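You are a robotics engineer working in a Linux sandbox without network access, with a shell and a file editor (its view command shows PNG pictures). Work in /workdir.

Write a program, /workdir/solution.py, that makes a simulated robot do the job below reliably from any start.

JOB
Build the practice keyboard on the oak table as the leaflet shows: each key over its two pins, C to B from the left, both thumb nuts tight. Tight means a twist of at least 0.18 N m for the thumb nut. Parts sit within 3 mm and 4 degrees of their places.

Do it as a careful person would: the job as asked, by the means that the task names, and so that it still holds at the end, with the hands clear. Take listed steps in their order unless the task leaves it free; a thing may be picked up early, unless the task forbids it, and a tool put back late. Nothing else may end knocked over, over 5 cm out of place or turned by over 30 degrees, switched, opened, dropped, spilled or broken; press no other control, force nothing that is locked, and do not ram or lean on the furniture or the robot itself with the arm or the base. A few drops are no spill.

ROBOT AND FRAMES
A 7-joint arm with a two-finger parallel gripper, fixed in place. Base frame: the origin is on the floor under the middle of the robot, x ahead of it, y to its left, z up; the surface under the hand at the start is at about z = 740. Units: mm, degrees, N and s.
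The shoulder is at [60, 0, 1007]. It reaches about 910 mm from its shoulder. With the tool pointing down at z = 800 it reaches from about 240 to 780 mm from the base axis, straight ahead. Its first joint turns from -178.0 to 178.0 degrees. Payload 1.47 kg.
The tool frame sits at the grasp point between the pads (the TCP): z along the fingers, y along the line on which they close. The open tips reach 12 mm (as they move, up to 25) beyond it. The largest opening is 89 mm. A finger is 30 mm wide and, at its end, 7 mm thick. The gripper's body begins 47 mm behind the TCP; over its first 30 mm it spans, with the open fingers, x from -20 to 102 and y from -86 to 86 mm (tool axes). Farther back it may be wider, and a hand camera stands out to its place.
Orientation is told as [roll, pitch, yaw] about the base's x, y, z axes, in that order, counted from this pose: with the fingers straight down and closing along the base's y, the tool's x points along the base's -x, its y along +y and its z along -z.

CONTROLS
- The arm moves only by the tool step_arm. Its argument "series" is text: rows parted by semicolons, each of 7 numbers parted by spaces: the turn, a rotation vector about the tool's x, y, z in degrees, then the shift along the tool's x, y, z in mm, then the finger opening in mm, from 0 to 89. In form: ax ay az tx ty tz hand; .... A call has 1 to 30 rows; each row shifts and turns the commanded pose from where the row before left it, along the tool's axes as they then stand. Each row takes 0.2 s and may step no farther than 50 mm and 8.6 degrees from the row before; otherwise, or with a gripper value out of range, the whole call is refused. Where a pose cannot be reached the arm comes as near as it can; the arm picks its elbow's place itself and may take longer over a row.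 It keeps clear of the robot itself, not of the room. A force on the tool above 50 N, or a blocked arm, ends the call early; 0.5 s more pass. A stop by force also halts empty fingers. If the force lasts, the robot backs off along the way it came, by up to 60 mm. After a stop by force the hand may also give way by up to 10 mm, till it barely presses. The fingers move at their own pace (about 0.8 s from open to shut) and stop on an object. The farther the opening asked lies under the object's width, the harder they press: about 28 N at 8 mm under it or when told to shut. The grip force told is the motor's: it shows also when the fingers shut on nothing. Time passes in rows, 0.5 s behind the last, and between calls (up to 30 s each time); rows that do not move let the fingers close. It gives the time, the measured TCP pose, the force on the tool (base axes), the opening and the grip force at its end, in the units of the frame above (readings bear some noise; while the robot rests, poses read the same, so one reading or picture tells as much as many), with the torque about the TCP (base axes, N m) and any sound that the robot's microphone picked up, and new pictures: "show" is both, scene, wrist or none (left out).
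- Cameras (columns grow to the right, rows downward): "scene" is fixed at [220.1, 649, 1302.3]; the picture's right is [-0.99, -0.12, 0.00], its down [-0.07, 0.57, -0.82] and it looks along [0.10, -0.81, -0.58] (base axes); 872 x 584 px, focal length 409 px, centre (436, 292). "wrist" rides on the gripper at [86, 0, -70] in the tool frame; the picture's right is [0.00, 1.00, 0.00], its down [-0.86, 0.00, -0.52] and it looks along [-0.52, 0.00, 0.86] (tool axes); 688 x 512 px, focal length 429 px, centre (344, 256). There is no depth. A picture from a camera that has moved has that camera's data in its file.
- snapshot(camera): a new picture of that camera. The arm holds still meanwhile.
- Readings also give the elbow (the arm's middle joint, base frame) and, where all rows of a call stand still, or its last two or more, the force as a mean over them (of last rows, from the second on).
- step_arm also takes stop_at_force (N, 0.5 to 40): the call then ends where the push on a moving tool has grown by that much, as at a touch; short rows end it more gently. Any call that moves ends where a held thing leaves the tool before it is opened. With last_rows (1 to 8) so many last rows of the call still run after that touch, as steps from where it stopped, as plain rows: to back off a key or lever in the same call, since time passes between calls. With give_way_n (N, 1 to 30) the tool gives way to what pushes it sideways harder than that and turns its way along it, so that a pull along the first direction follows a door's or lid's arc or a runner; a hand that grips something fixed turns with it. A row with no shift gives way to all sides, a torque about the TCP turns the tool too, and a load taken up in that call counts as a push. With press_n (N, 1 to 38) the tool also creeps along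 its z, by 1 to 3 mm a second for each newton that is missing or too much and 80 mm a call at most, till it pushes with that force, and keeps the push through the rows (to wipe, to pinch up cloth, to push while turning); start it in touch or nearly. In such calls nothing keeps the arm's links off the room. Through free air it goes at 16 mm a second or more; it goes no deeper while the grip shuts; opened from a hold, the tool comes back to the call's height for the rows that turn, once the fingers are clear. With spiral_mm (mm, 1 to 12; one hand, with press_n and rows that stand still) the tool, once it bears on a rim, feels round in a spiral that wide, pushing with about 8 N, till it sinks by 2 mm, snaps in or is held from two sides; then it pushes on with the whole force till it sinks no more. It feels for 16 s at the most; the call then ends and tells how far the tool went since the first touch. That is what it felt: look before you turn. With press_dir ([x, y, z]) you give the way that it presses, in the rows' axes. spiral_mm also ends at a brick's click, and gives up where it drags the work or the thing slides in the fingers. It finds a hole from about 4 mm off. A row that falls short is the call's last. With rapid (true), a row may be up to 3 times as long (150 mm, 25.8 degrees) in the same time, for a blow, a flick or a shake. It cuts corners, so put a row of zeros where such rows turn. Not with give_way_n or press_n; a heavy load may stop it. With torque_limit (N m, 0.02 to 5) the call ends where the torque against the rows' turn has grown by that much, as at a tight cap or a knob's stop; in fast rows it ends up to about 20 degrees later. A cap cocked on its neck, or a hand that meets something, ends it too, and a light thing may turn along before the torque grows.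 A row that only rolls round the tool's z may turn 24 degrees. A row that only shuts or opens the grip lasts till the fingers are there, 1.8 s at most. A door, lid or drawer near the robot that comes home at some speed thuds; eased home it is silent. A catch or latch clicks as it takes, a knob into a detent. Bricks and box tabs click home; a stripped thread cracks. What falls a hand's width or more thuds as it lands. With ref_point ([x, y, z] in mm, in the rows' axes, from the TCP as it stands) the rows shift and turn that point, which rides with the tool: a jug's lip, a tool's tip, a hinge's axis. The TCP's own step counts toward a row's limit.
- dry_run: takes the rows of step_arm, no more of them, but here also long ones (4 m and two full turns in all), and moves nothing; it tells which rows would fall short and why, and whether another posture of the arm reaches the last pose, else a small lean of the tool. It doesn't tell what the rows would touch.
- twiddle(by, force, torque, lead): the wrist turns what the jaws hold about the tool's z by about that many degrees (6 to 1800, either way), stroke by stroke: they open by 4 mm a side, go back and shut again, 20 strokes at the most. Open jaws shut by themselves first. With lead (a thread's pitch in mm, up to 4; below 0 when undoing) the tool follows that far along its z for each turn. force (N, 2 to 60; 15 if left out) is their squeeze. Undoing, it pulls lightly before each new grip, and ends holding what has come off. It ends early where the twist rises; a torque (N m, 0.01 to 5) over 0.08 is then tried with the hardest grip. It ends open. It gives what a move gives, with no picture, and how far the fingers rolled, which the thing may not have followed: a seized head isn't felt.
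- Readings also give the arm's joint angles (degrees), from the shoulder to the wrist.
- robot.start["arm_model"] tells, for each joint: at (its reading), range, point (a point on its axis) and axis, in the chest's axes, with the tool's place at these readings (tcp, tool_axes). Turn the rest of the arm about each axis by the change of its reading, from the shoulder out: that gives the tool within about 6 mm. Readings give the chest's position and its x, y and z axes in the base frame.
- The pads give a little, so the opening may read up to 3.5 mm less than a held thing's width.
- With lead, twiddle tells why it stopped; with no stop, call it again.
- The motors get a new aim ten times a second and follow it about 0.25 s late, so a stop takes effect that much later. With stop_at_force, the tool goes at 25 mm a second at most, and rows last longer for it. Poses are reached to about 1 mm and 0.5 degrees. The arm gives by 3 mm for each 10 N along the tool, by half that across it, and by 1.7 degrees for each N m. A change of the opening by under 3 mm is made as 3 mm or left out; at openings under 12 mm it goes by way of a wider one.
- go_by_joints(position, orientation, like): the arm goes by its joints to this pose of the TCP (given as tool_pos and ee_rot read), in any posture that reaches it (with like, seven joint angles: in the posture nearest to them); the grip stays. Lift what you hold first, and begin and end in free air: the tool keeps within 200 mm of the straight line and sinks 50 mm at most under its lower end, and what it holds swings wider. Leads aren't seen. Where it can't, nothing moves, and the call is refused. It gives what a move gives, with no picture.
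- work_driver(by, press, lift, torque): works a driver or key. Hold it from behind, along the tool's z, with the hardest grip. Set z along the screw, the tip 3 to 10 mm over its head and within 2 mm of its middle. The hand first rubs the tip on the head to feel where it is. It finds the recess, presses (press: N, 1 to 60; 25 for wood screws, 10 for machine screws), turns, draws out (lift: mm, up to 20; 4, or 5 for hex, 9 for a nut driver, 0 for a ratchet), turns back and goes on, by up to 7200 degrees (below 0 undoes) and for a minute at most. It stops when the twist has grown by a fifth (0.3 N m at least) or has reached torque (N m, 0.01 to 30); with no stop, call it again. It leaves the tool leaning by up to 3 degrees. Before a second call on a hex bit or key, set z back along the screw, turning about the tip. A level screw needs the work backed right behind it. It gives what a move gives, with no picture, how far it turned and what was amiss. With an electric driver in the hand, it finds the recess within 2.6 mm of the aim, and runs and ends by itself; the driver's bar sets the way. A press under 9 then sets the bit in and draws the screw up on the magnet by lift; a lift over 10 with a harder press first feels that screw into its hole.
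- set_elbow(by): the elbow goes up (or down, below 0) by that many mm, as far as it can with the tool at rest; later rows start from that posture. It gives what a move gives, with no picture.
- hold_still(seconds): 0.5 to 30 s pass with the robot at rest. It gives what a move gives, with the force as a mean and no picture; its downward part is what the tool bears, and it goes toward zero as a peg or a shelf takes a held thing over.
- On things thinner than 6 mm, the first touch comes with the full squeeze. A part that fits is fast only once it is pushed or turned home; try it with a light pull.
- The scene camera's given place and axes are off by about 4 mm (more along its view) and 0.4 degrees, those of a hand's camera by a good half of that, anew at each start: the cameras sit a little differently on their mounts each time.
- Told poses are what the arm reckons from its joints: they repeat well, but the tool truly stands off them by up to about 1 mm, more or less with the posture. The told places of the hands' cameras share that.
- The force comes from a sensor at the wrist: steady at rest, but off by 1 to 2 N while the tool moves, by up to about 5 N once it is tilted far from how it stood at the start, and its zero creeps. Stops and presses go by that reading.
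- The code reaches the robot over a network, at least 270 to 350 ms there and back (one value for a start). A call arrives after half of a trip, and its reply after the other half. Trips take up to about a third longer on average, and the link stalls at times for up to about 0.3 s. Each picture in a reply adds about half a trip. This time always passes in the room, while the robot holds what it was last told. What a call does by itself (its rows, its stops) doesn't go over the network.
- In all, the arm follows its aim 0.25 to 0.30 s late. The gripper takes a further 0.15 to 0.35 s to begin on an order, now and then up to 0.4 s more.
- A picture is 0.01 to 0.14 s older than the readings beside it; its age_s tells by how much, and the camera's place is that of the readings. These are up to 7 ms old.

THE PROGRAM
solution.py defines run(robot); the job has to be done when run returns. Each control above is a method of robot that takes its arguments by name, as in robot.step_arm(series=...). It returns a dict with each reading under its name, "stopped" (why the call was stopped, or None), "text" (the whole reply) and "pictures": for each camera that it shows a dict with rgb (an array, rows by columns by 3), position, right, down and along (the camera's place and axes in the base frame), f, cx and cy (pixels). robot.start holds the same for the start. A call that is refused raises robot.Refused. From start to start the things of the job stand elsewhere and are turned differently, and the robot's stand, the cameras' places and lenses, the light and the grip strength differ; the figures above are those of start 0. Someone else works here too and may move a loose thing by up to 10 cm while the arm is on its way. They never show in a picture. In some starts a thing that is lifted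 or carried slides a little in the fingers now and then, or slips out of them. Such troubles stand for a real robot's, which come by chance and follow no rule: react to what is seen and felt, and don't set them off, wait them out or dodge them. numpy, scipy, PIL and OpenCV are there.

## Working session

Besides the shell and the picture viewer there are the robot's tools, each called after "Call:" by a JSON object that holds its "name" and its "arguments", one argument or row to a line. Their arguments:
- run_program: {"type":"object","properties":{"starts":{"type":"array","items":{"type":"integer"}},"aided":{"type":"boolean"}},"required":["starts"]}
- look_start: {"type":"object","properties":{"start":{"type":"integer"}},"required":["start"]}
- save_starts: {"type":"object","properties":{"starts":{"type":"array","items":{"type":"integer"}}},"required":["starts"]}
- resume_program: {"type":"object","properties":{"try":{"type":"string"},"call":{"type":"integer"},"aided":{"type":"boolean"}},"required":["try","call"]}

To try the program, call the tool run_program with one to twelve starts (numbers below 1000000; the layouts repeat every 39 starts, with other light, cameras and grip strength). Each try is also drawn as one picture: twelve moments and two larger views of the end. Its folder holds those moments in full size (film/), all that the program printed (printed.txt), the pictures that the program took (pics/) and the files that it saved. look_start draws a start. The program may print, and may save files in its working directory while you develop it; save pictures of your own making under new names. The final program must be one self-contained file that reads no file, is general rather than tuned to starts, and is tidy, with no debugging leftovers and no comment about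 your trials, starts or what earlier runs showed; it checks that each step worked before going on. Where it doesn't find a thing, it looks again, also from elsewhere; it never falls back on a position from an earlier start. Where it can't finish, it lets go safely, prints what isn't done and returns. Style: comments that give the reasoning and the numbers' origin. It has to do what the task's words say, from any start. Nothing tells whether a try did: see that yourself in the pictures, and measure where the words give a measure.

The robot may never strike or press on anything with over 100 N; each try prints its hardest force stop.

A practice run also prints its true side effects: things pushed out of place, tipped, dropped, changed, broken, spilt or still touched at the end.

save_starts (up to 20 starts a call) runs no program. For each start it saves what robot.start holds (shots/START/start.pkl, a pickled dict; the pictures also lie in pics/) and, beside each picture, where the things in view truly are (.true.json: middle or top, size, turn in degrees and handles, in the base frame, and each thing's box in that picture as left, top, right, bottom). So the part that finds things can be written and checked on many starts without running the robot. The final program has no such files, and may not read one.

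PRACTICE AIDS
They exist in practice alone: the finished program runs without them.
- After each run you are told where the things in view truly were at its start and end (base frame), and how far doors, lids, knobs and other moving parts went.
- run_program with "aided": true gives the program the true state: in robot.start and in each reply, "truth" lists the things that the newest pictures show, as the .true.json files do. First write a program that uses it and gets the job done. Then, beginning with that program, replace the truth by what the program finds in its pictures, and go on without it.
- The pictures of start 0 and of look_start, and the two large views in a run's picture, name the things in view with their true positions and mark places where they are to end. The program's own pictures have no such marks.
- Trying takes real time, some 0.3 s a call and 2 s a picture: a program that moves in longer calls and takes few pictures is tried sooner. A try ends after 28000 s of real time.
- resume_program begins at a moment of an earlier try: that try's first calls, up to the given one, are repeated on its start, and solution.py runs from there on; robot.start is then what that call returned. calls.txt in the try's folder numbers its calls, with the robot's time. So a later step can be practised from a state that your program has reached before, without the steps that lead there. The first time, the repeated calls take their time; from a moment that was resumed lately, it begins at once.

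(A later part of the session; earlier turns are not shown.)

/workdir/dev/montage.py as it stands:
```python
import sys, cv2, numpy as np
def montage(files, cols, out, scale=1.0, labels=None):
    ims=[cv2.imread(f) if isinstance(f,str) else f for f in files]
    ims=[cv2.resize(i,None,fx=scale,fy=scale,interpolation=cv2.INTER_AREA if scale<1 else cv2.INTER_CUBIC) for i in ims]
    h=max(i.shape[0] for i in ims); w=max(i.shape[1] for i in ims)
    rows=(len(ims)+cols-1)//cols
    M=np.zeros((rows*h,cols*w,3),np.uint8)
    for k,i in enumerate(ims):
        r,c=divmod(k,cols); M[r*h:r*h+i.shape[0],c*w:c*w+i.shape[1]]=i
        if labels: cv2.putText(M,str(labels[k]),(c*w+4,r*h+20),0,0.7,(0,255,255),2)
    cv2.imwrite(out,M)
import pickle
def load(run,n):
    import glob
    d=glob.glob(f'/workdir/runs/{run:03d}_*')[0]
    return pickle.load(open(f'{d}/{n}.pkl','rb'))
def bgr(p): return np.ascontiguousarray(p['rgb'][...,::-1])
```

View /workdir/view/m1.png

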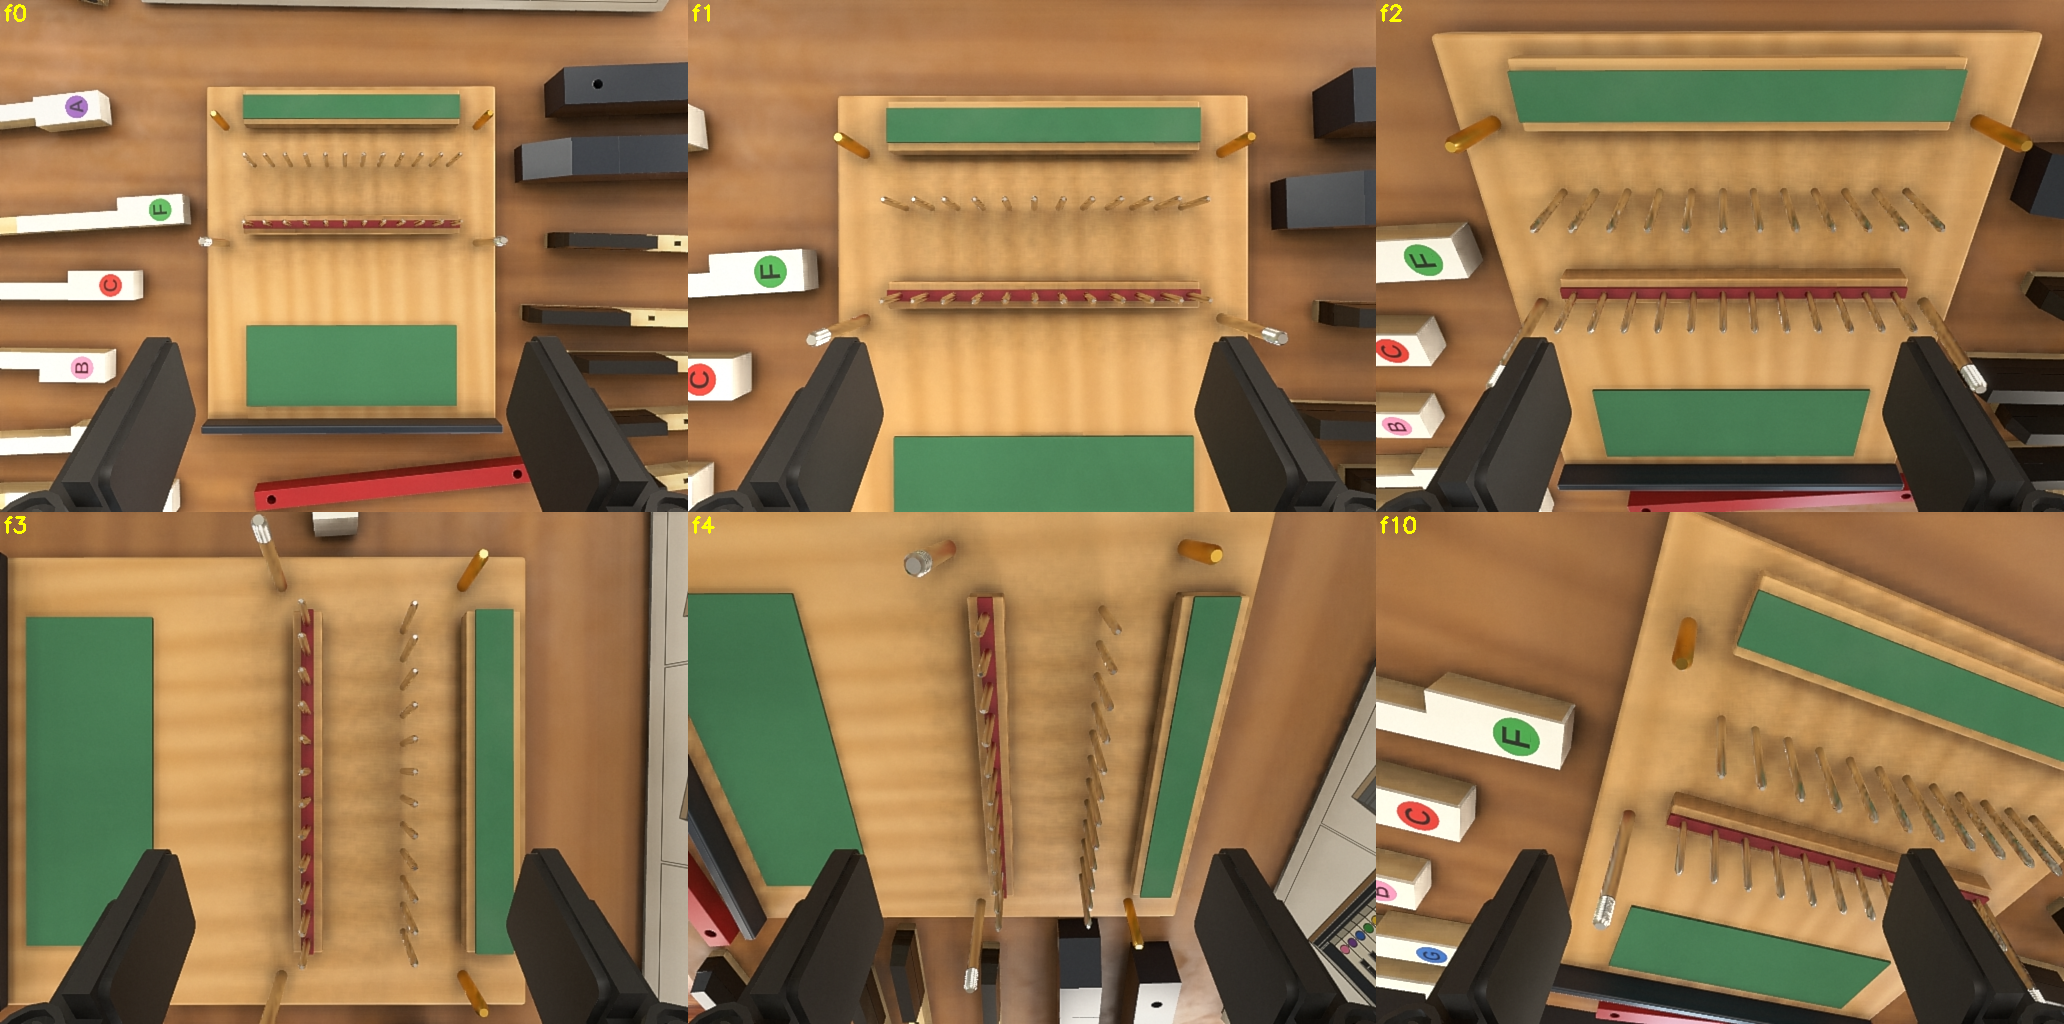

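View /workdir/view/m2.png

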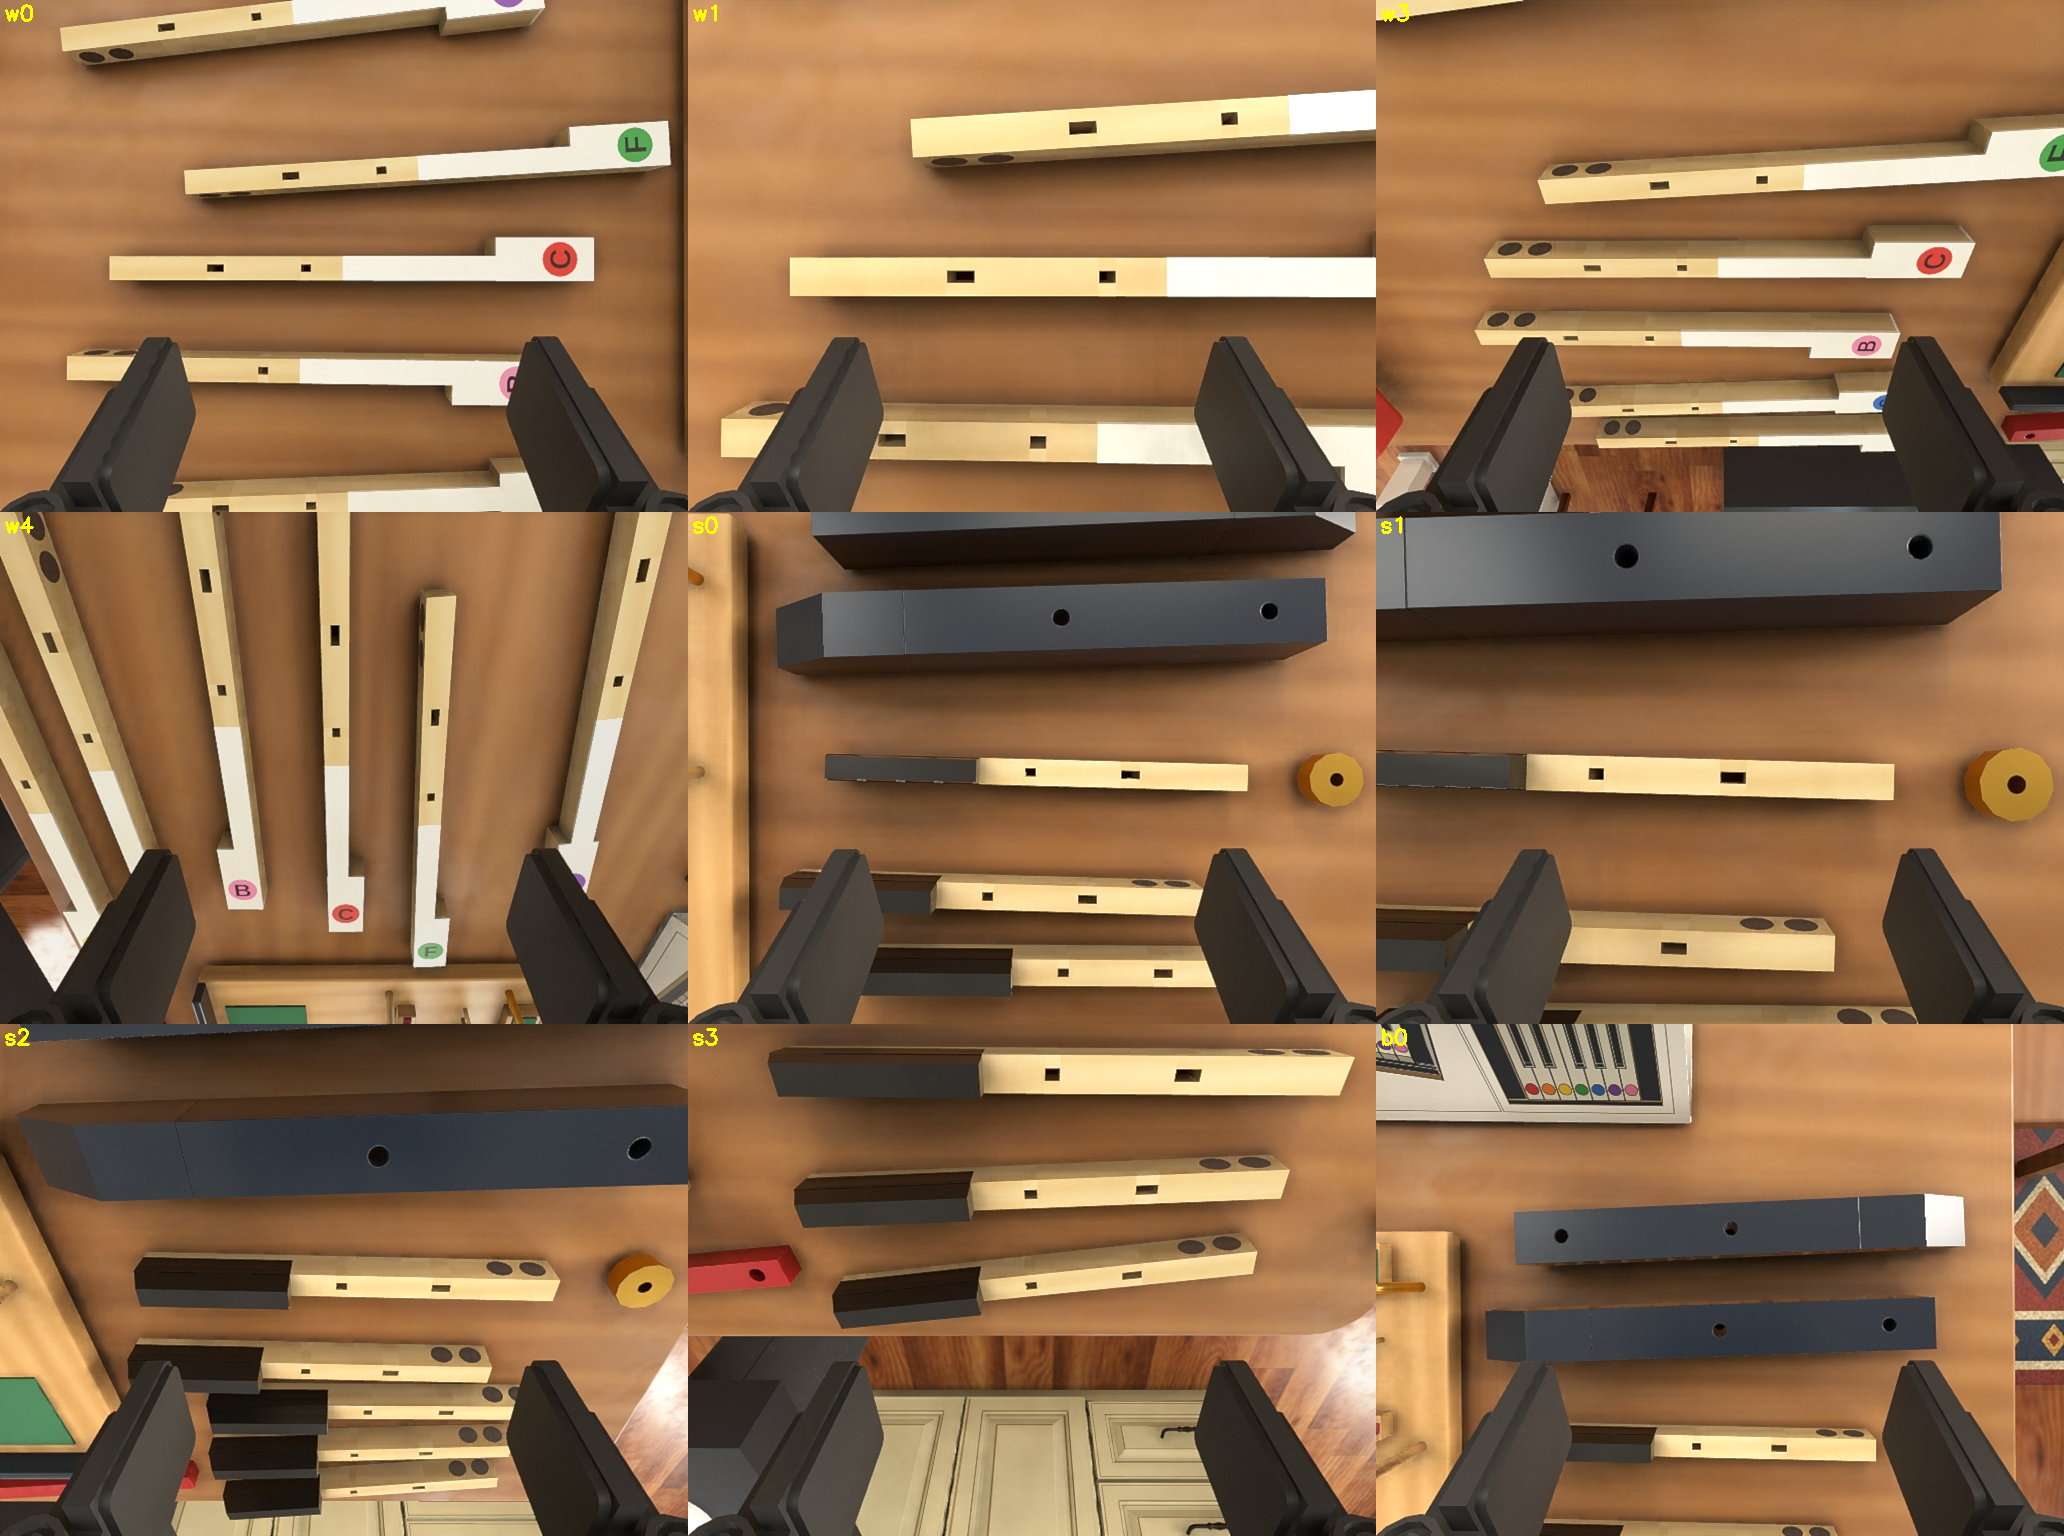

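```bash
cd /workdir/dev; cat > geo.py <<'E'
from montage import *
import numpy as np
def ray(p,u,v): return np.array(p['along'])+(u-p['cx'])/p['f']*np.array(p['right'])+(v-p['cy'])/p['f']*np.array(p['down'])
def tri(obs):
    A=np.zeros((3,3));b=np.zeros(3)
    for p,u,v in obs:
        d=ray(p,u,v);d/=np.linalg.norm(d);M=np.eye(3)-np.outer(d,d);A+=M;b+=M@np.array(p['position'])
    return np.linalg.solve(A,b)
def onz(p,u,v,z):
    d=ray(p,u,v);P=np.array(p['position']);return P+d*(z-P[2])/d[2]
def crop(p,u,v,r=40,s=8):
    im=bgr(p) if isinstance(p,dict) else p
    M=np.array([[s,0,-(u-r)*s],[0,s,-(v-r)*s]],float)
    return cv2.warpAffine(im,M,(2*r*s,2*r*s),flags=cv2.INTER_CUBIC)
E
python3 - <<'E'
from geo import *
f={i:load(5,'f%d'%i) for i in range(12)}
def T(n,*o): print(n,tri([(f[i],u,v) for i,u,v in o]).round(1))
T('backfelt BL',(0,243,95),(1,198,108),(2,132,71))
T('backfelt FR',(0,460,118),(1,513,142),(2,577,122))
T('frontfelt BL',(0,246,325),(1,206,436),(2,217,390))
T('frontfelt FR',(0,457,405),(2,477,455))
T('board BL',(0,208,87),(1,150,97),(2,57,35))
T('board BR',(0,495,87),(1,559,97),(2,666,33))
T('dowel L top',(0,213,114),(1,150,137),(2,76,147))
T('dowel R top',(0,490,113),(1,564,136),(2,650,146))
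T('stud R top',(0,504,241),(1,594,339),(2,603,386))
T('stud L top',(0,202,242),(1,124,339))
T('pin0 back top',(1,195,199),(2,158,229))
T('pin11 back top',(1,518,198),(2,565,228))
T('pin0 bal top',(1,194,300),(2,182,329))
T('red BL',(1,199,289),(2,185,287))
T('slip top',(0,202,430),(2,184,485))
print(onz(f[0],202,432,775),onz(f[0],502,431,775))
montage([crop(f[2],350,300,60,5),crop(f[2],350,210,60,5),crop(f[2],595,360,60,5),crop(f[4],240,60,60,5),crop(load(5,'w1'),340,276,100,3),crop(load(5,'s1'),290,265,100,3)],3,'../view/m1.png')
import pickle
for s in range(4):
    d=pickle.load(open(f'../shots/{s}/start.pkl','rb'));w=d['pictures']['wrist']
    print(w['position']-d['tool_pos'],w['right'],w['along'],d['ee_rot'])
E
```

```text
backfelt BL [616.1  -1.9 768.1]
backfelt FR [ 598.2 -164.1  768.9]
frontfelt BL [442.4  -2.1 758.2]
frontfelt FR [ 379.8 -164.2  758.1]
board BL [626.6  28.1 755.7]
board BR [ 626.8 -195.4  754.5]
dowel L top [595.2  14.  788.5]
dowel R top [ 595.3 -179.6  789.6]
stud R top [ 504.8 -180.5  812. ]
stud L top [504.8  16.1 807.9]
pin0 back top [565.9  -8.7 792.6]
pin11 back top [ 566.1 -157.   792.9]
pin0 bal top [519.8  -8.8 794.4]
red BL [522.8  -2.4 768.3]
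slip top [365.9  28.6 769.7]
[366.61841724  27.17716688 775.        ] [ 366.48129787 -192.98641441  775.        ]
[-85.6   0.2  69.9] [ 3.2e-03  1.0e+00 -8.0e-04] [ 0.517  -0.0024 -0.8559] [0.0, 0.0, -0.1]
[-85.8  -0.1  69.5] [-7.e-04  1.e+00  6.e-04] [ 5.179e-01  8.000e-04 -8.555e-01] [0.0, 0.0, 0.1]
[-85.7   0.2  69.8] [0.e+00 1.e+00 3.e-04] [ 5.169e-01  2.000e-04 -8.560e-01] [0.0, 0.0, 0.0]
[-85.5  -0.1  69.5] [-2.e-04  1.e+00  3.e-04] [ 5.177e-01  4.000e-04 -8.556e-01] [0.0, 0.0, 0.0]
```

View /workdir/view/m1.png

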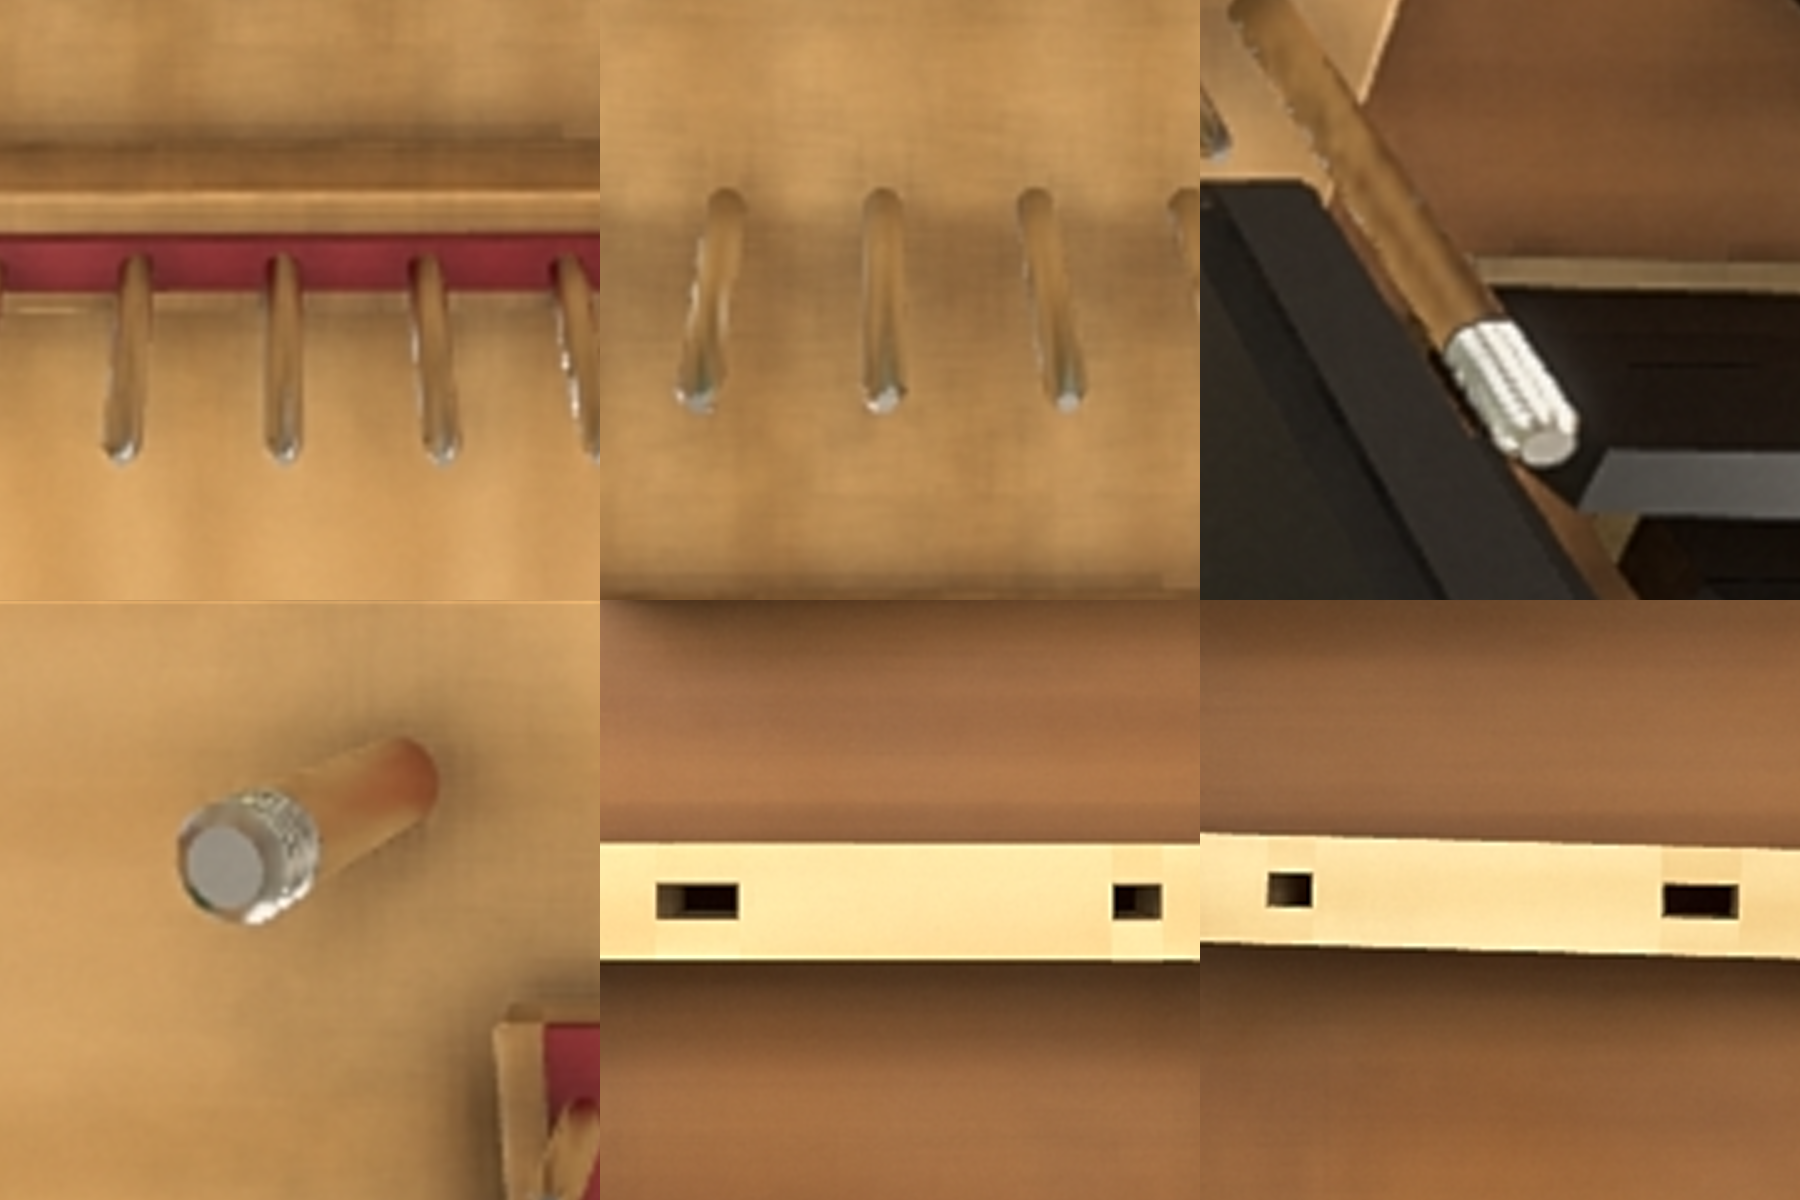

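```bash
cd /workdir/dev; cat > ba.py <<'E'
from geo import *
from scipy.spatial.transform import Rotation as Rot
from scipy.optimize import least_squares
from scipy.ndimage import map_coordinates
def cam_of(p):
    R=np.array([p['right'],p['down'],p['along']]).T
    U,_,V=np.linalg.svd(R); return U@V,np.array(p['position'],float)
def finger_mask():
    m=np.zeros((512,688),np.uint8)
    cv2.fillPoly(m,[np.array([[135,328],[182,328],[206,412],[170,512],[0,512],[0,470],[35,470]])],1)
    m|=m[:,::-1]; m[:,344:]=np.maximum(m[:,344:],np.roll(m,12,1)[:,344:]); return m>0
FM=finger_mask()
def box_edges(lo,hi,c,kind='sil'):
    """edges of a box; c camera in the box's frame. kind: sil, top"""
    out=[];B=np.array([lo,hi],float)
    front=lambda ax,s:(c[ax]>B[1,ax]) if s else (c[ax]<B[0,ax])
    for ax in range(3):
        a,b=[k for k in range(3) if k!=ax]
        for sa in (0,1):
            for sb in (0,1):
                ok=front(a,sa)!=front(b,sb) if kind=='sil' else (b==2 and sb==1)
                if ok and ax!=2: out.append((ax,a,sa,b,sb))
    return out
def edge_pts(lo,hi,e,t):
    ax,a,sa,b,sb=e;B=np.array([lo,hi],float);P=np.zeros((len(t),3))
    P[:,ax]=B[0,ax]+t*(B[1,ax]-B[0,ax]);P[:,a]=B[sa,a];P[:,b]=B[sb,b];return P
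def search(ch,uv,n,r,sign=0,mask=FM):
    s=np.arange(-r-1,r+1.01,.5);t=np.c_[-n[:,1],n[:,0]]
    prof=0
    for o in (-1,0,1):
        q=uv[:,None]+s[None,:,None]*n[:,None]+o*t[:,None]
        prof=prof+np.stack([map_coordinates(c,[q[...,1]-.5,q[...,0]-.5],order=1,mode='nearest') for c in ch],-1)/3
    g=prof[:,2:]-prof[:,:-2]; s=s[1:-1]
    g=np.linalg.norm(g,axis=-1) if sign==0 else np.maximum(sign*g[...,0],0)
    k=np.clip(g.argmax(1),1,len(s)-2);i=np.arange(len(k))
    w=np.maximum(g-.5*g[i,k][:,None],0)*(abs(s[None]-s[k][:,None])<=1.5)
    d=(w*s).sum(1)/np.maximum(w.sum(1),1e-9)
    x=np.round(uv).astype(int);ok=(x[:,0]>5)&(x[:,0]<682)&(x[:,1]>5)&(x[:,1]<506)
    ok[ok]&=~mask[x[ok,1],x[ok,0]]
    return uv+d[:,None]*n,np.where(ok,g[i,k],0)
class BA:
    def __init__(s,views,P,free,prior={}):
        s.views=views;s.P=dict(P);s.free=list(free);s.prior=prior
        for k in ('mx','my','mz','rx','ry','rz','k1','df'): s.P.setdefault(k,0.)
        s.cams=[cam_of(p) for p in views]
    def cam(s,i,P):
        R,c=s.cams[i]
        c=c+R@np.array([P['mx'],P['my'],P['mz']])+np.array([P.get(f'{a}{i}',0) for a in ('ex','ey','ez')])
        R=Rot.from_rotvec([P.get(f'{a}{i}',0) for a in ('ax','ay','az')],degrees=True).as_matrix()@R@Rot.from_rotvec([P['rx'],P['ry'],P['rz']],degrees=True).as_matrix()
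        return R,c
    def proj(s,i,X,P,cam=None):
        R,c=cam or s.cam(i,P);Y=(X-c)@R;x=Y[:,:2]/Y[:,2:]
        x=x*(1+P['k1']*(x**2).sum(1,keepdims=True))
        return x*(s.views[i]['f']+P['df'])+[344,256]
    def solve(s,obs):
        x0=np.array([s.P.get(k,0.) for k in s.free])
        def res(x):
            P=dict(s.P);P.update(zip(s.free,x));cams=[s.cam(i,P) for i in range(len(s.views))]
            r=[((s.proj(i,fn(P),P,cams[i])-q)*n).sum(1) for i,fn,q,n in obs]
            r.append([(P[k]-m)/sd*.3 for k,(m,sd) in s.prior.items() if k in s.free])
            return np.concatenate(r)
        o=least_squares(res,x0,loss='cauchy',f_scale=.5,x_scale='jac',max_nfev=15,diff_step=None)
        s.P.update(zip(s.free,o.x)); print('n',len(o.fun),'med',np.median(abs(o.fun)).round(3))
def W(P,X,pre=''):
    return X@Rot.from_euler('z',P[pre+'th'],degrees=True).as_matrix().T+[P[pre+'x'],P[pre+'y'],0]
def Winv(P,c,pre=''):
    return (c-[P[pre+'x'],P[pre+'y'],0])@Rot.from_euler('z',P[pre+'th'],degrees=True).as_matrix()
def box_obs(B,i,boxfn,ch,r,sign,kind='sil',pre='',sp=4,minG=8,keep=None,inset=1.):
    P=B.P;lo,hi=boxfn(P);out=[];c=Winv(P,B.cam(i,P)[1],pre)
    cen=B.proj(i,W(P,(np.array([lo])+hi)/2,pre),P)
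    for e in box_edges(lo,hi,c,kind):
        if keep and not keep(e): continue
        L=hi[e[0]]-lo[e[0]];t=np.linspace(inset/L,1-inset/L,max(3,int(L/sp)))
        X=W(P,edge_pts(lo,hi,e,t),pre);X2=W(P,edge_pts(lo,hi,e,t+.001),pre)
        uv=B.proj(i,X,P);d=B.proj(i,X2,P)-uv;d/=np.linalg.norm(d,axis=1)[:,None];n=np.c_[d[:,1],-d[:,0]]
        n*=np.sign(((uv-cen)*n).sum(1))[:,None]
        q,g=search(ch,uv,n,r,sign);ok=g>minG
        if ok.any(): out.append((i,(lambda P,e=e,t=t[ok]:W(P,edge_pts(*boxfn(P),e,t),pre)),q[ok],n[ok]))
    return out
def draw(B,i,obs,s=2,extra=[]):
    im=cv2.resize(bgr(B.views[i]),None,fx=s,fy=s,interpolation=cv2.INTER_CUBIC)
    for j,fn,q,n in obs:
        if j==i:
            for a in B.proj(i,fn(B.P),B.P): cv2.circle(im,tuple(np.round((a*s-.5)*16).astype(int)),16,(255,255,0),-1,cv2.LINE_AA,4)
    for X in extra:
        for a in B.proj(i,X,B.P): cv2.circle(im,tuple(np.round((a*s-.5)*16).astype(int)),16,(255,0,255),-1,cv2.LINE_AA,4)
    return im
E
cat > ba_frame.py <<'E'
from ba import *
V=[load(5,'f%d'%i) for i in range(12)]
P=dict(x=520,y=-83,th=0,hw=81,f0=-140,f1=-77.6,fz=758,bz=755,b0=78,b1=96,bt=769,bb=766,rw=3,rt=769,rb=767,d0=-152,d1=106.7,dw=111.5,hw2=81,hw3=81)
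free='x y th hw hw2 hw3 f0 f1 fz bz b0 b1 bt bb rw rt rb d1 dw mx my mz rx ry rz'.split()
prior={}
for i in range(12):
    for a in ('ex','ey','ez'): prior[f'{a}{i}']=(0,.03);
    for a in ('ax','ay','az'): prior[f'{a}{i}']=(0,.005)
B=BA(V,P,free,prior)
boxes=dict(front=lambda P:([P['f0'],-P['hw'],P['bz']],[P['f1'],P['hw'],P['fz']]),
 back=lambda P:([P['b0'],-P['hw2'],P['bb']],[P['b1'],P['hw2'],P['bt']]),
 red=lambda P:([-P['rw'],-P['hw3'],P['rb']],[P['rw'],P['hw3'],P['rt']]),
 board=lambda P:([-60,-P['dw'],740],[P['d1'],P['dw'],P['bz']]))
def observe(r):
    obs=[]
    for i,p in enumerate(V):
        im=p['rgb'].astype(float);R,G,Bl=im[...,0],im[...,1],im[...,2]
        obs+=box_obs(B,i,boxes['front'],[R],r,1,sp=6)+box_obs(B,i,boxes['back'],[R],r,1,sp=6)+box_obs(B,i,boxes['red'],[G],min(r,3),1,sp=3,minG=15)
        obs+=box_obs(B,i,boxes['board'],[G],min(r,3),-1,kind='top',sp=10,keep=lambda e:not(e[0]==1 and e[2]==0))
    return obs
for r in (7,4,2): obs=observe(r);B.solve(obs)
print({k:round(float(v),3) for k,v in B.P.items()})
B.free+=['k1','df'];B.solve(obs);print({k:round(float(v),3) for k,v in B.P.items()})
B.P['k1']=B.P['df']=0;B.free=free+list(prior);B.solve(obs);obs=observe(2);B.solve(obs)
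print({k:round(float(v),3) for k,v in B.P.items() if k not in prior})
for i in range(12): print(i,[round(float(B.P[f'{a}{i}']),2) for a in ('ex','ey','ez','ax','ay','az')])
pickle.dump(B.P,open('frameP.pkl','wb'))
P=B.P
pins=np.array([[u,(k-5.5)*13.5,z] for u in (0,46) for k in range(12) for z in (793,)]+[[u,v,z] for u,z in((-15,810),(75,789),(-15,755),(75,755)) for v in (-97,97)])
montage([draw(B,i,obs,1.5,[W(P,pins)]) for i in (1,2,4,10)],2,'../view/m1.png')
E
time python3 ba_frame.py
```

```text
n 2242 med 1.568
n 2064 med 1.446
n 1817 med 1.273
{'x': 520.0, 'y': -83.0, 'th': 0.0, 'hw': 81.0, 'f0': -140.0, 'f1': -77.6, 'fz': 758.0, 'bz': 755.0, 'b0': 78.0, 'b1': 96.0, 'bt': 769.0, 'bb': 766.0, 'rw': 3.0, 'rt': 769.0, 'rb': 767.0, 'd0': -152.0, 'd1': 106.7, 'dw': 111.5, 'hw2': 81.0, 'hw3': 81.0, 'mx': 0.0, 'my': 0.0, 'mz': 0.0, 'rx': 0.0, 'ry': 0.0, 'rz': 0.0, 'k1': 0.0, 'df': 0.0}
n 1817 med 1.273
{'x': 520.0, 'y': -83.0, 'th': 0.0, 'hw': 81.0, 'f0': -140.0, 'f1': -77.6, 'fz': 758.0, 'bz': 755.0, 'b0': 78.0, 'b1': 96.0, 'bt': 769.0, 'bb': 766.0, 'rw': 3.0, 'rt': 769.0, 'rb': 767.0, 'd0': -152.0, 'd1': 106.7, 'dw': 111.5, 'hw2': 81.0, 'hw3': 81.0, 'mx': 0.0, 'my': 0.0, 'mz': 0.0, 'rx': 0.0, 'ry': 0.0, 'rz': 0.0, 'k1': 0.0, 'df': 0.0}
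n 1889 med 1.239
n 1889 med 1.239
{'x': 520.0, 'y': -83.0, 'th': 0.0, 'hw': 81.0, 'f0': -140.0, 'f1': -77.6, 'fz': 758.0, 'bz': 755.0, 'b0': 78.0, 'b1': 96.0, 'bt': 769.0, 'bb': 766.0, 'rw': 3.0, 'rt': 769.0, 'rb': 767.0, 'd0': -152.0, 'd1': 106.7, 'dw': 111.5, 'hw2': 81.0, 'hw3': 81.0, 'mx': 0.0, 'my': 0.0, 'mz': 0.0, 'rx': 0.0, 'ry': 0.0, 'rz': 0.0, 'k1': 0.0, 'df': 0.0}
0 [0.0, 0.0, 0.0, 0.0, 0.0, 0.0]
1 [0.0, 0.0, 0.0, 0.0, 0.0, 0.0]
2 [0.0, 0.0, 0.0, 0.0, 0.0, 0.0]
3 [0.0, 0.0, 0.0, 0.0, 0.0, 0.0]
4 [0.0, 0.0, 0.0, 0.0, 0.0, 0.0]
5 [0.0, 0.0, 0.0, 0.0, 0.0, 0.0]
6 [0.0, 0.0, 0.0, 0.0, 0.0, 0.0]
7 [0.0, 0.0, 0.0, 0.0, 0.0, 0.0]
8 [0.0, 0.0, 0.0, 0.0, 0.0, 0.0]
9 [0.0, 0.0, 0.0, 0.0, 0.0, 0.0]
10 [0.0, 0.0, 0.0, 0.0, 0.0, 0.0]
11 [0.0, 0.0, 0.0, 0.0, 0.0, 0.0]
real	0m2.418s
user	0m2.979s
sys	0m0.161s
```

View /workdir/view/m1.png

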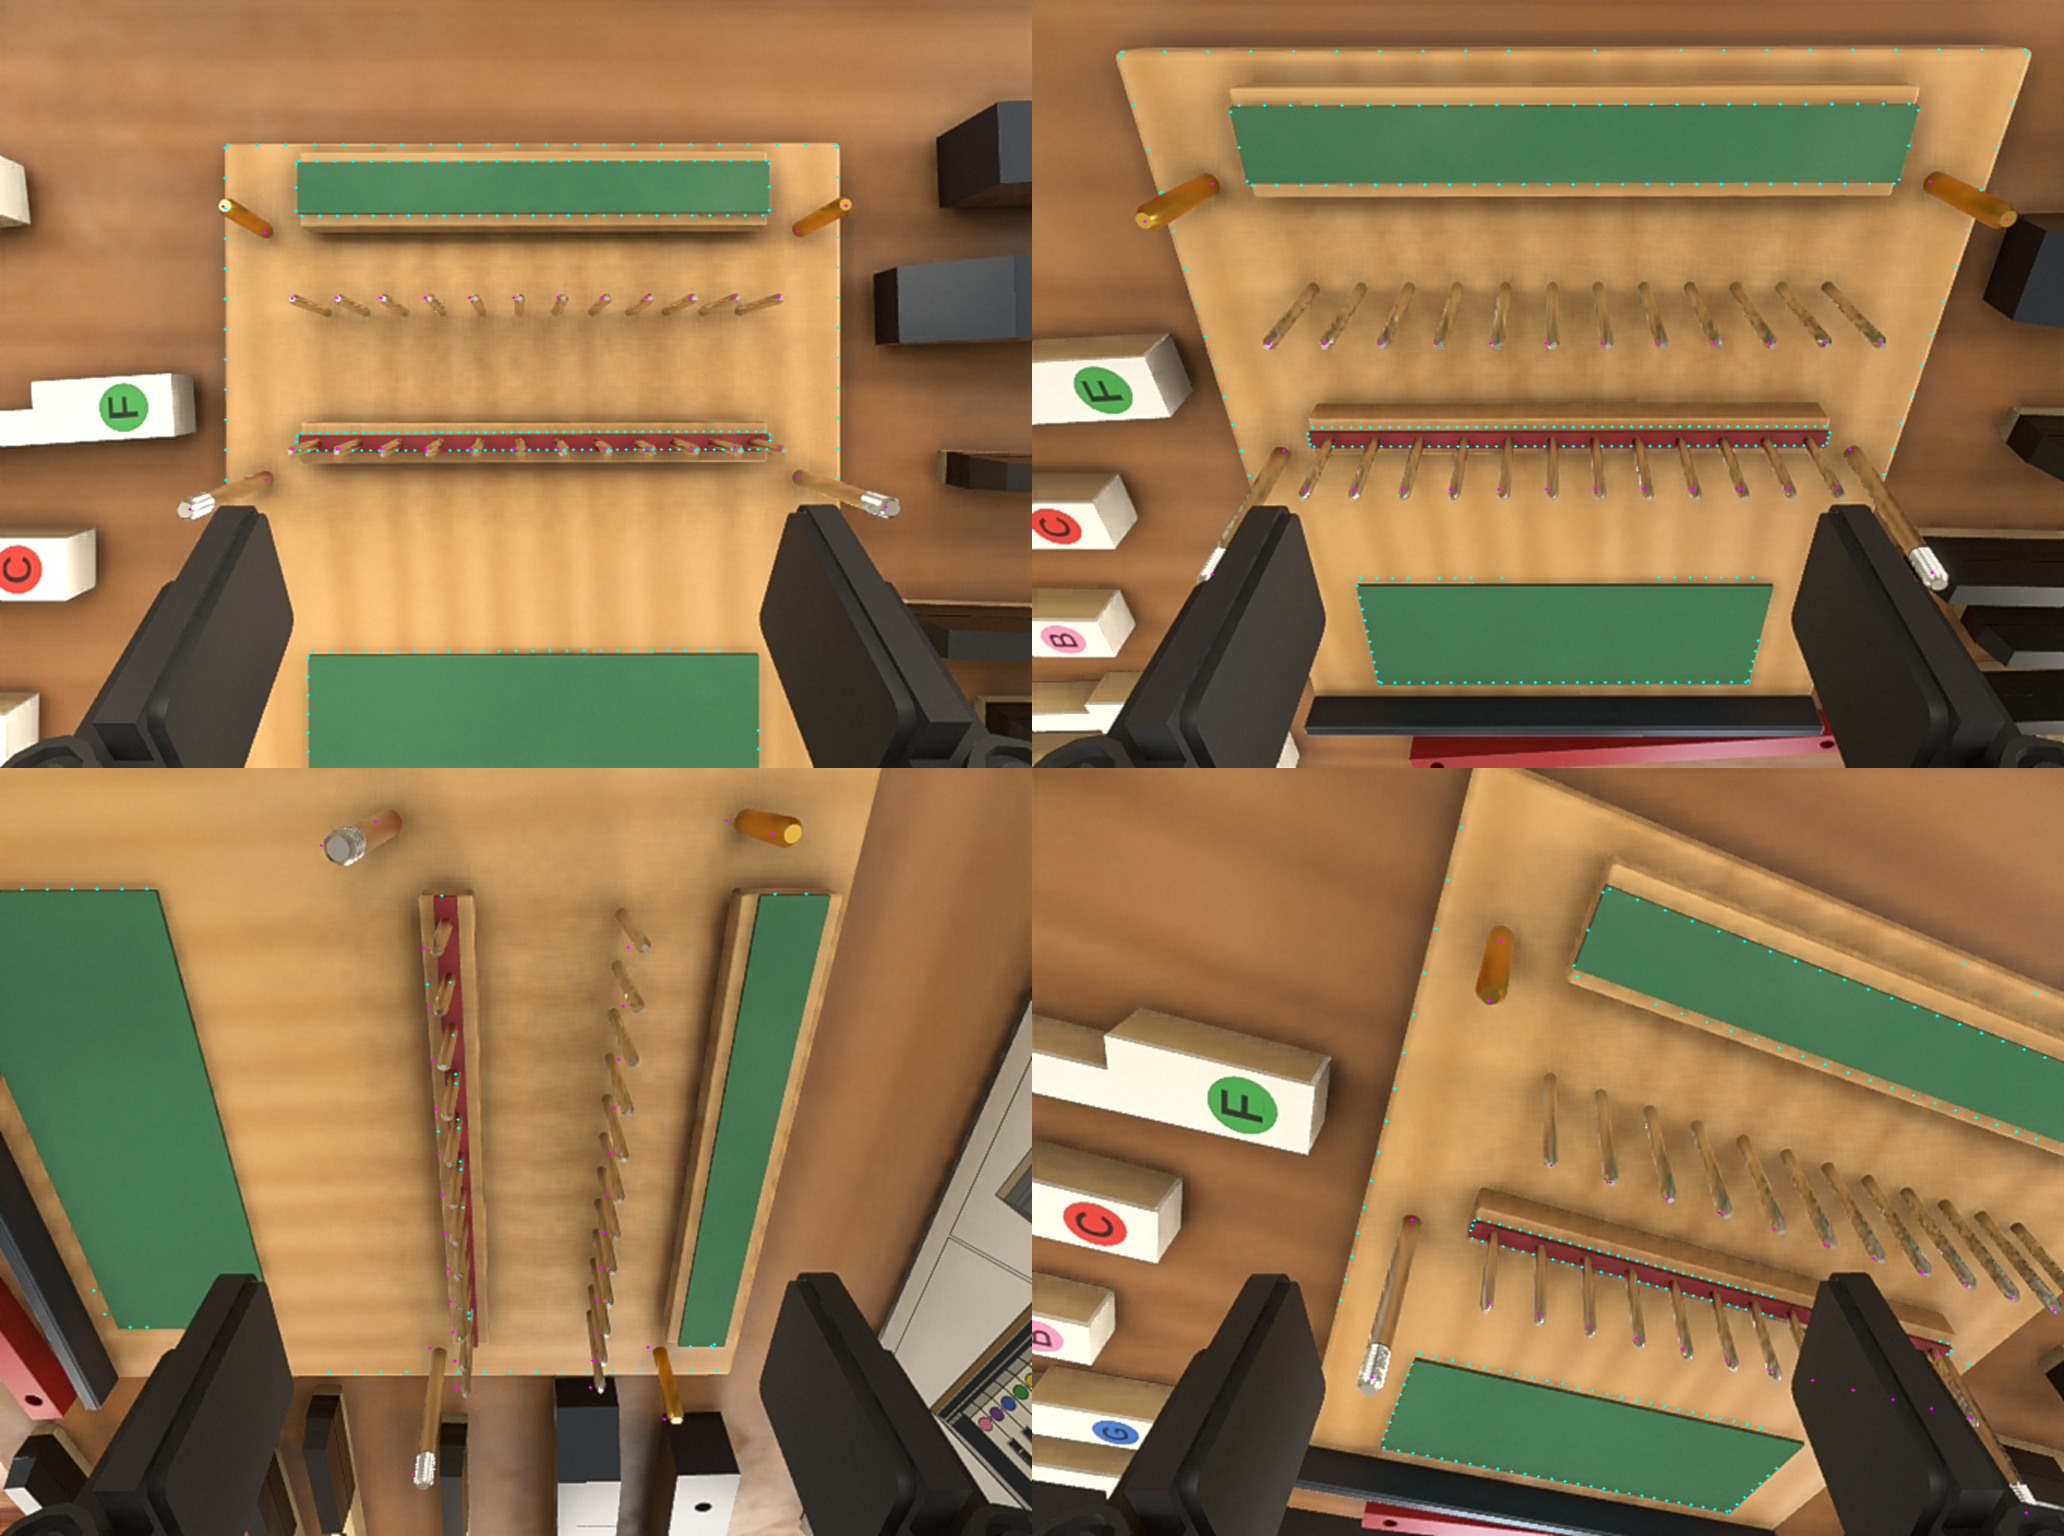

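```bash
cd /workdir/dev; python3 - <<'E'
s=open('ba.py').read()
a=s.index("        o=least_squares");b=s.index("def W(")
s=s[:a]+'''        x=x0.copy();npri=sum(k in s.free for k in s.prior)
        for sc in (3,1.5,.7,.5,.4,.4):
            r=res(x);J=np.stack([(res(x+1e-4*e)-r)/1e-4 for e in np.eye(len(x))],1)
            w=1/(1+(r/sc)**2)
            if npri: w[-npri:]=1
            H=J.T@(J*w[:,None])+1e-6*np.eye(len(x));x=x-np.linalg.solve(H,J.T@(w*r))
        s.P.update(zip(s.free,x)); print('n',len(r),'med',np.median(abs(r)).round(3)); s.sd=dict(zip(s.free,.3*np.sqrt(np.diag(np.linalg.inv(H)))))
'''+s[b:]
open('ba.py','w').write(s)
E
sed -i 's/for r in (7,4,2)/for r in (10,10,4,2)/' ba_frame.py; time python3 ba_frame.py
```

```text
n 2325 med 0.208
n 2856 med 0.195
n 2867 med 0.193
n 2811 med 0.188
{'x': 520.885, 'y': -81.122, 'th': -0.065, 'hw': 81.975, 'f0': -140.945, 'f1': -78.3, 'fz': 758.594, 'bz': 756.568, 'b0': 80.086, 'b1': 98.122, 'bt': 768.436, 'bb': 767.17, 'rw': 2.987, 'rt': 768.504, 'rb': 767.123, 'd0': -152.0, 'd1': 108.766, 'dw': 112.574, 'hw2': 82.095, 'hw3': 82.056, 'mx': -1.628, 'my': -2.073, 'mz': -2.848, 'rx': -0.065, 'ry': -0.099, 'rz': 0.039, 'k1': 0.0, 'df': 0.0}
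n 2811 med 0.177
{'x': 520.88, 'y': -81.126, 'th': -0.07, 'hw': 81.975, 'f0': -140.931, 'f1': -78.298, 'fz': 758.801, 'bz': 756.691, 'b0': 80.099, 'b1': 98.087, 'bt': 768.595, 'bb': 767.249, 'rw': 2.984, 'rt': 768.534, 'rb': 767.139, 'd0': -152.0, 'd1': 108.792, 'dw': 112.584, 'hw2': 82.079, 'hw3': 82.058, 'mx': -1.599, 'my': -2.077, 'mz': -2.174, 'rx': -0.07, 'ry': -0.107, 'rz': 0.039, 'k1': -0.001, 'df': -1.55}
n 2883 med 0.132
n 2892 med 0.131
{'x': 520.928, 'y': -81.109, 'th': -0.097, 'hw': 81.945, 'f0': -141.025, 'f1': -78.323, 'fz': 758.446, 'bz': 756.407, 'b0': 79.996, 'b1': 98.027, 'bt': 768.486, 'bb': 767.238, 'rw': 2.996, 'rt': 768.492, 'rb': 767.144, 'd0': -152.0, 'd1': 108.719, 'dw': 112.584, 'hw2': 82.011, 'hw3': 82.011, 'mx': -1.641, 'my': -1.977, 'mz': -2.713, 'rx': -0.041, 'ry': -0.095, 'rz': 0.069, 'k1': 0.0, 'df': 0.0}
0 [-0.04, -0.04, 0.06, -0.01, 0.01, -0.0]
1 [0.07, 0.06, 0.12, 0.01, -0.01, -0.0]
2 [0.04, -0.03, -0.02, -0.0, -0.01, 0.0]
3 [-0.17, -0.04, -0.01, -0.0, 0.02, 0.0]
4 [0.05, -0.03, -0.07, 0.0, -0.01, 0.0]
5 [-0.02, 0.03, -0.08, 0.01, -0.0, 0.0]
6 [0.03, 0.04, -0.02, 0.01, -0.0, -0.0]
7 [-0.01, 0.03, 0.09, 0.01, -0.0, 0.0]
8 [0.01, 0.03, 0.02, 0.0, -0.0, -0.0]
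9 [0.09, 0.03, 0.01, 0.0, -0.01, -0.0]
10 [-0.0, -0.1, -0.09, -0.0, -0.01, 0.01]
11 [-0.04, 0.02, -0.01, 0.01, 0.0, 0.0]
real	0m11.299s
user	0m15.511s
sys	0m0.123s
```

```bash
cd /workdir/dev; cat > ba_pins.py <<'E'
from ba import *
V=[load(5,'f%d'%i) for i in range(12)]
P=pickle.load(open('frameP.pkl','rb'));B=BA(V,P,[])
def tipfit(X0,r,label,show=None):
    """search the 3D place of a flat round tip: greyness/brightness inside against a ring outside"""
    th=np.linspace(0,2*np.pi,16,endpoint=False);ring=np.c_[np.cos(th),np.sin(th),0*th]
    ims=[cv2.GaussianBlur(p['rgb'][...,2].astype(np.float32),(0,0),.6) for p in V]
    def score(D):
        tot=0
        for i in range(12):
            cam=B.cam(i,P)
            def smp(X):
                uv=B.proj(i,W(P,X.reshape(-1,3)),P,cam);x=np.clip(np.round(uv).astype(int),0,[687,511])
                v=map_coordinates(ims[i],[uv[:,1]-.5,uv[:,0]-.5],order=1,mode='nearest');v[FM[x[:,1],x[:,0]]]=0
                return v.reshape(X.shape[:-1])
            C=X0[None,:,None,:]+D[:,None,None,:]
            tot=tot+(smp(C+ring*r*.6).mean(-1)-smp(C+ring*r*1.6).mean(-1)*.5).mean(-1)
        return tot
    c=np.zeros(3)
    for st in (.6,.2,.07):
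        D=c+np.stack(np.meshgrid(*[np.arange(-4,5)*st]*3),-1).reshape(-1,3);c=D[score(D).argmax()]
    print(label,(X0.mean(0)+c).round(2)); return c
pitch=164/12
for u in (0,46):
    for ks in (range(0,4),range(4,8),range(8,12)):
        tipfit(np.array([[u,(k-5.5)*pitch,793.5] for k in ks]),.9,f'pins {u} nominal v {(np.mean(ks)-5.5)*pitch:.2f}')
for v in (-97,97):
    tipfit(np.array([[76,v,788.]]),1.8,'dowel');tipfit(np.array([[-15,v,812.]]),2,'stud')
E
time python3 ba_pins.py
```

```text
pins 0 nominal v -54.67 [  0.   -55.47 795.77]
pins 0 nominal v 0.00 [  0.    -1.67 795.56]
pins 0 nominal v 54.67 [-7.0000e-02  5.3940e+01  7.9556e+02]
pins 46 nominal v -54.67 [ 47.   -55.47 793.7 ]
pins 46 nominal v 0.00 [ 47.07  -1.6  793.63]
pins 46 nominal v 54.67 [ 47.    54.14 793.57]
dowel [ 77.13 -98.2  789.27]
stud [-13.08 -99.47 808.52]
dowel [ 77.07  98.   788.8 ]
stud [-14.07  98.33 814.2 ]
real	0m3.882s
user	0m3.466s
sys	0m0.526s
```

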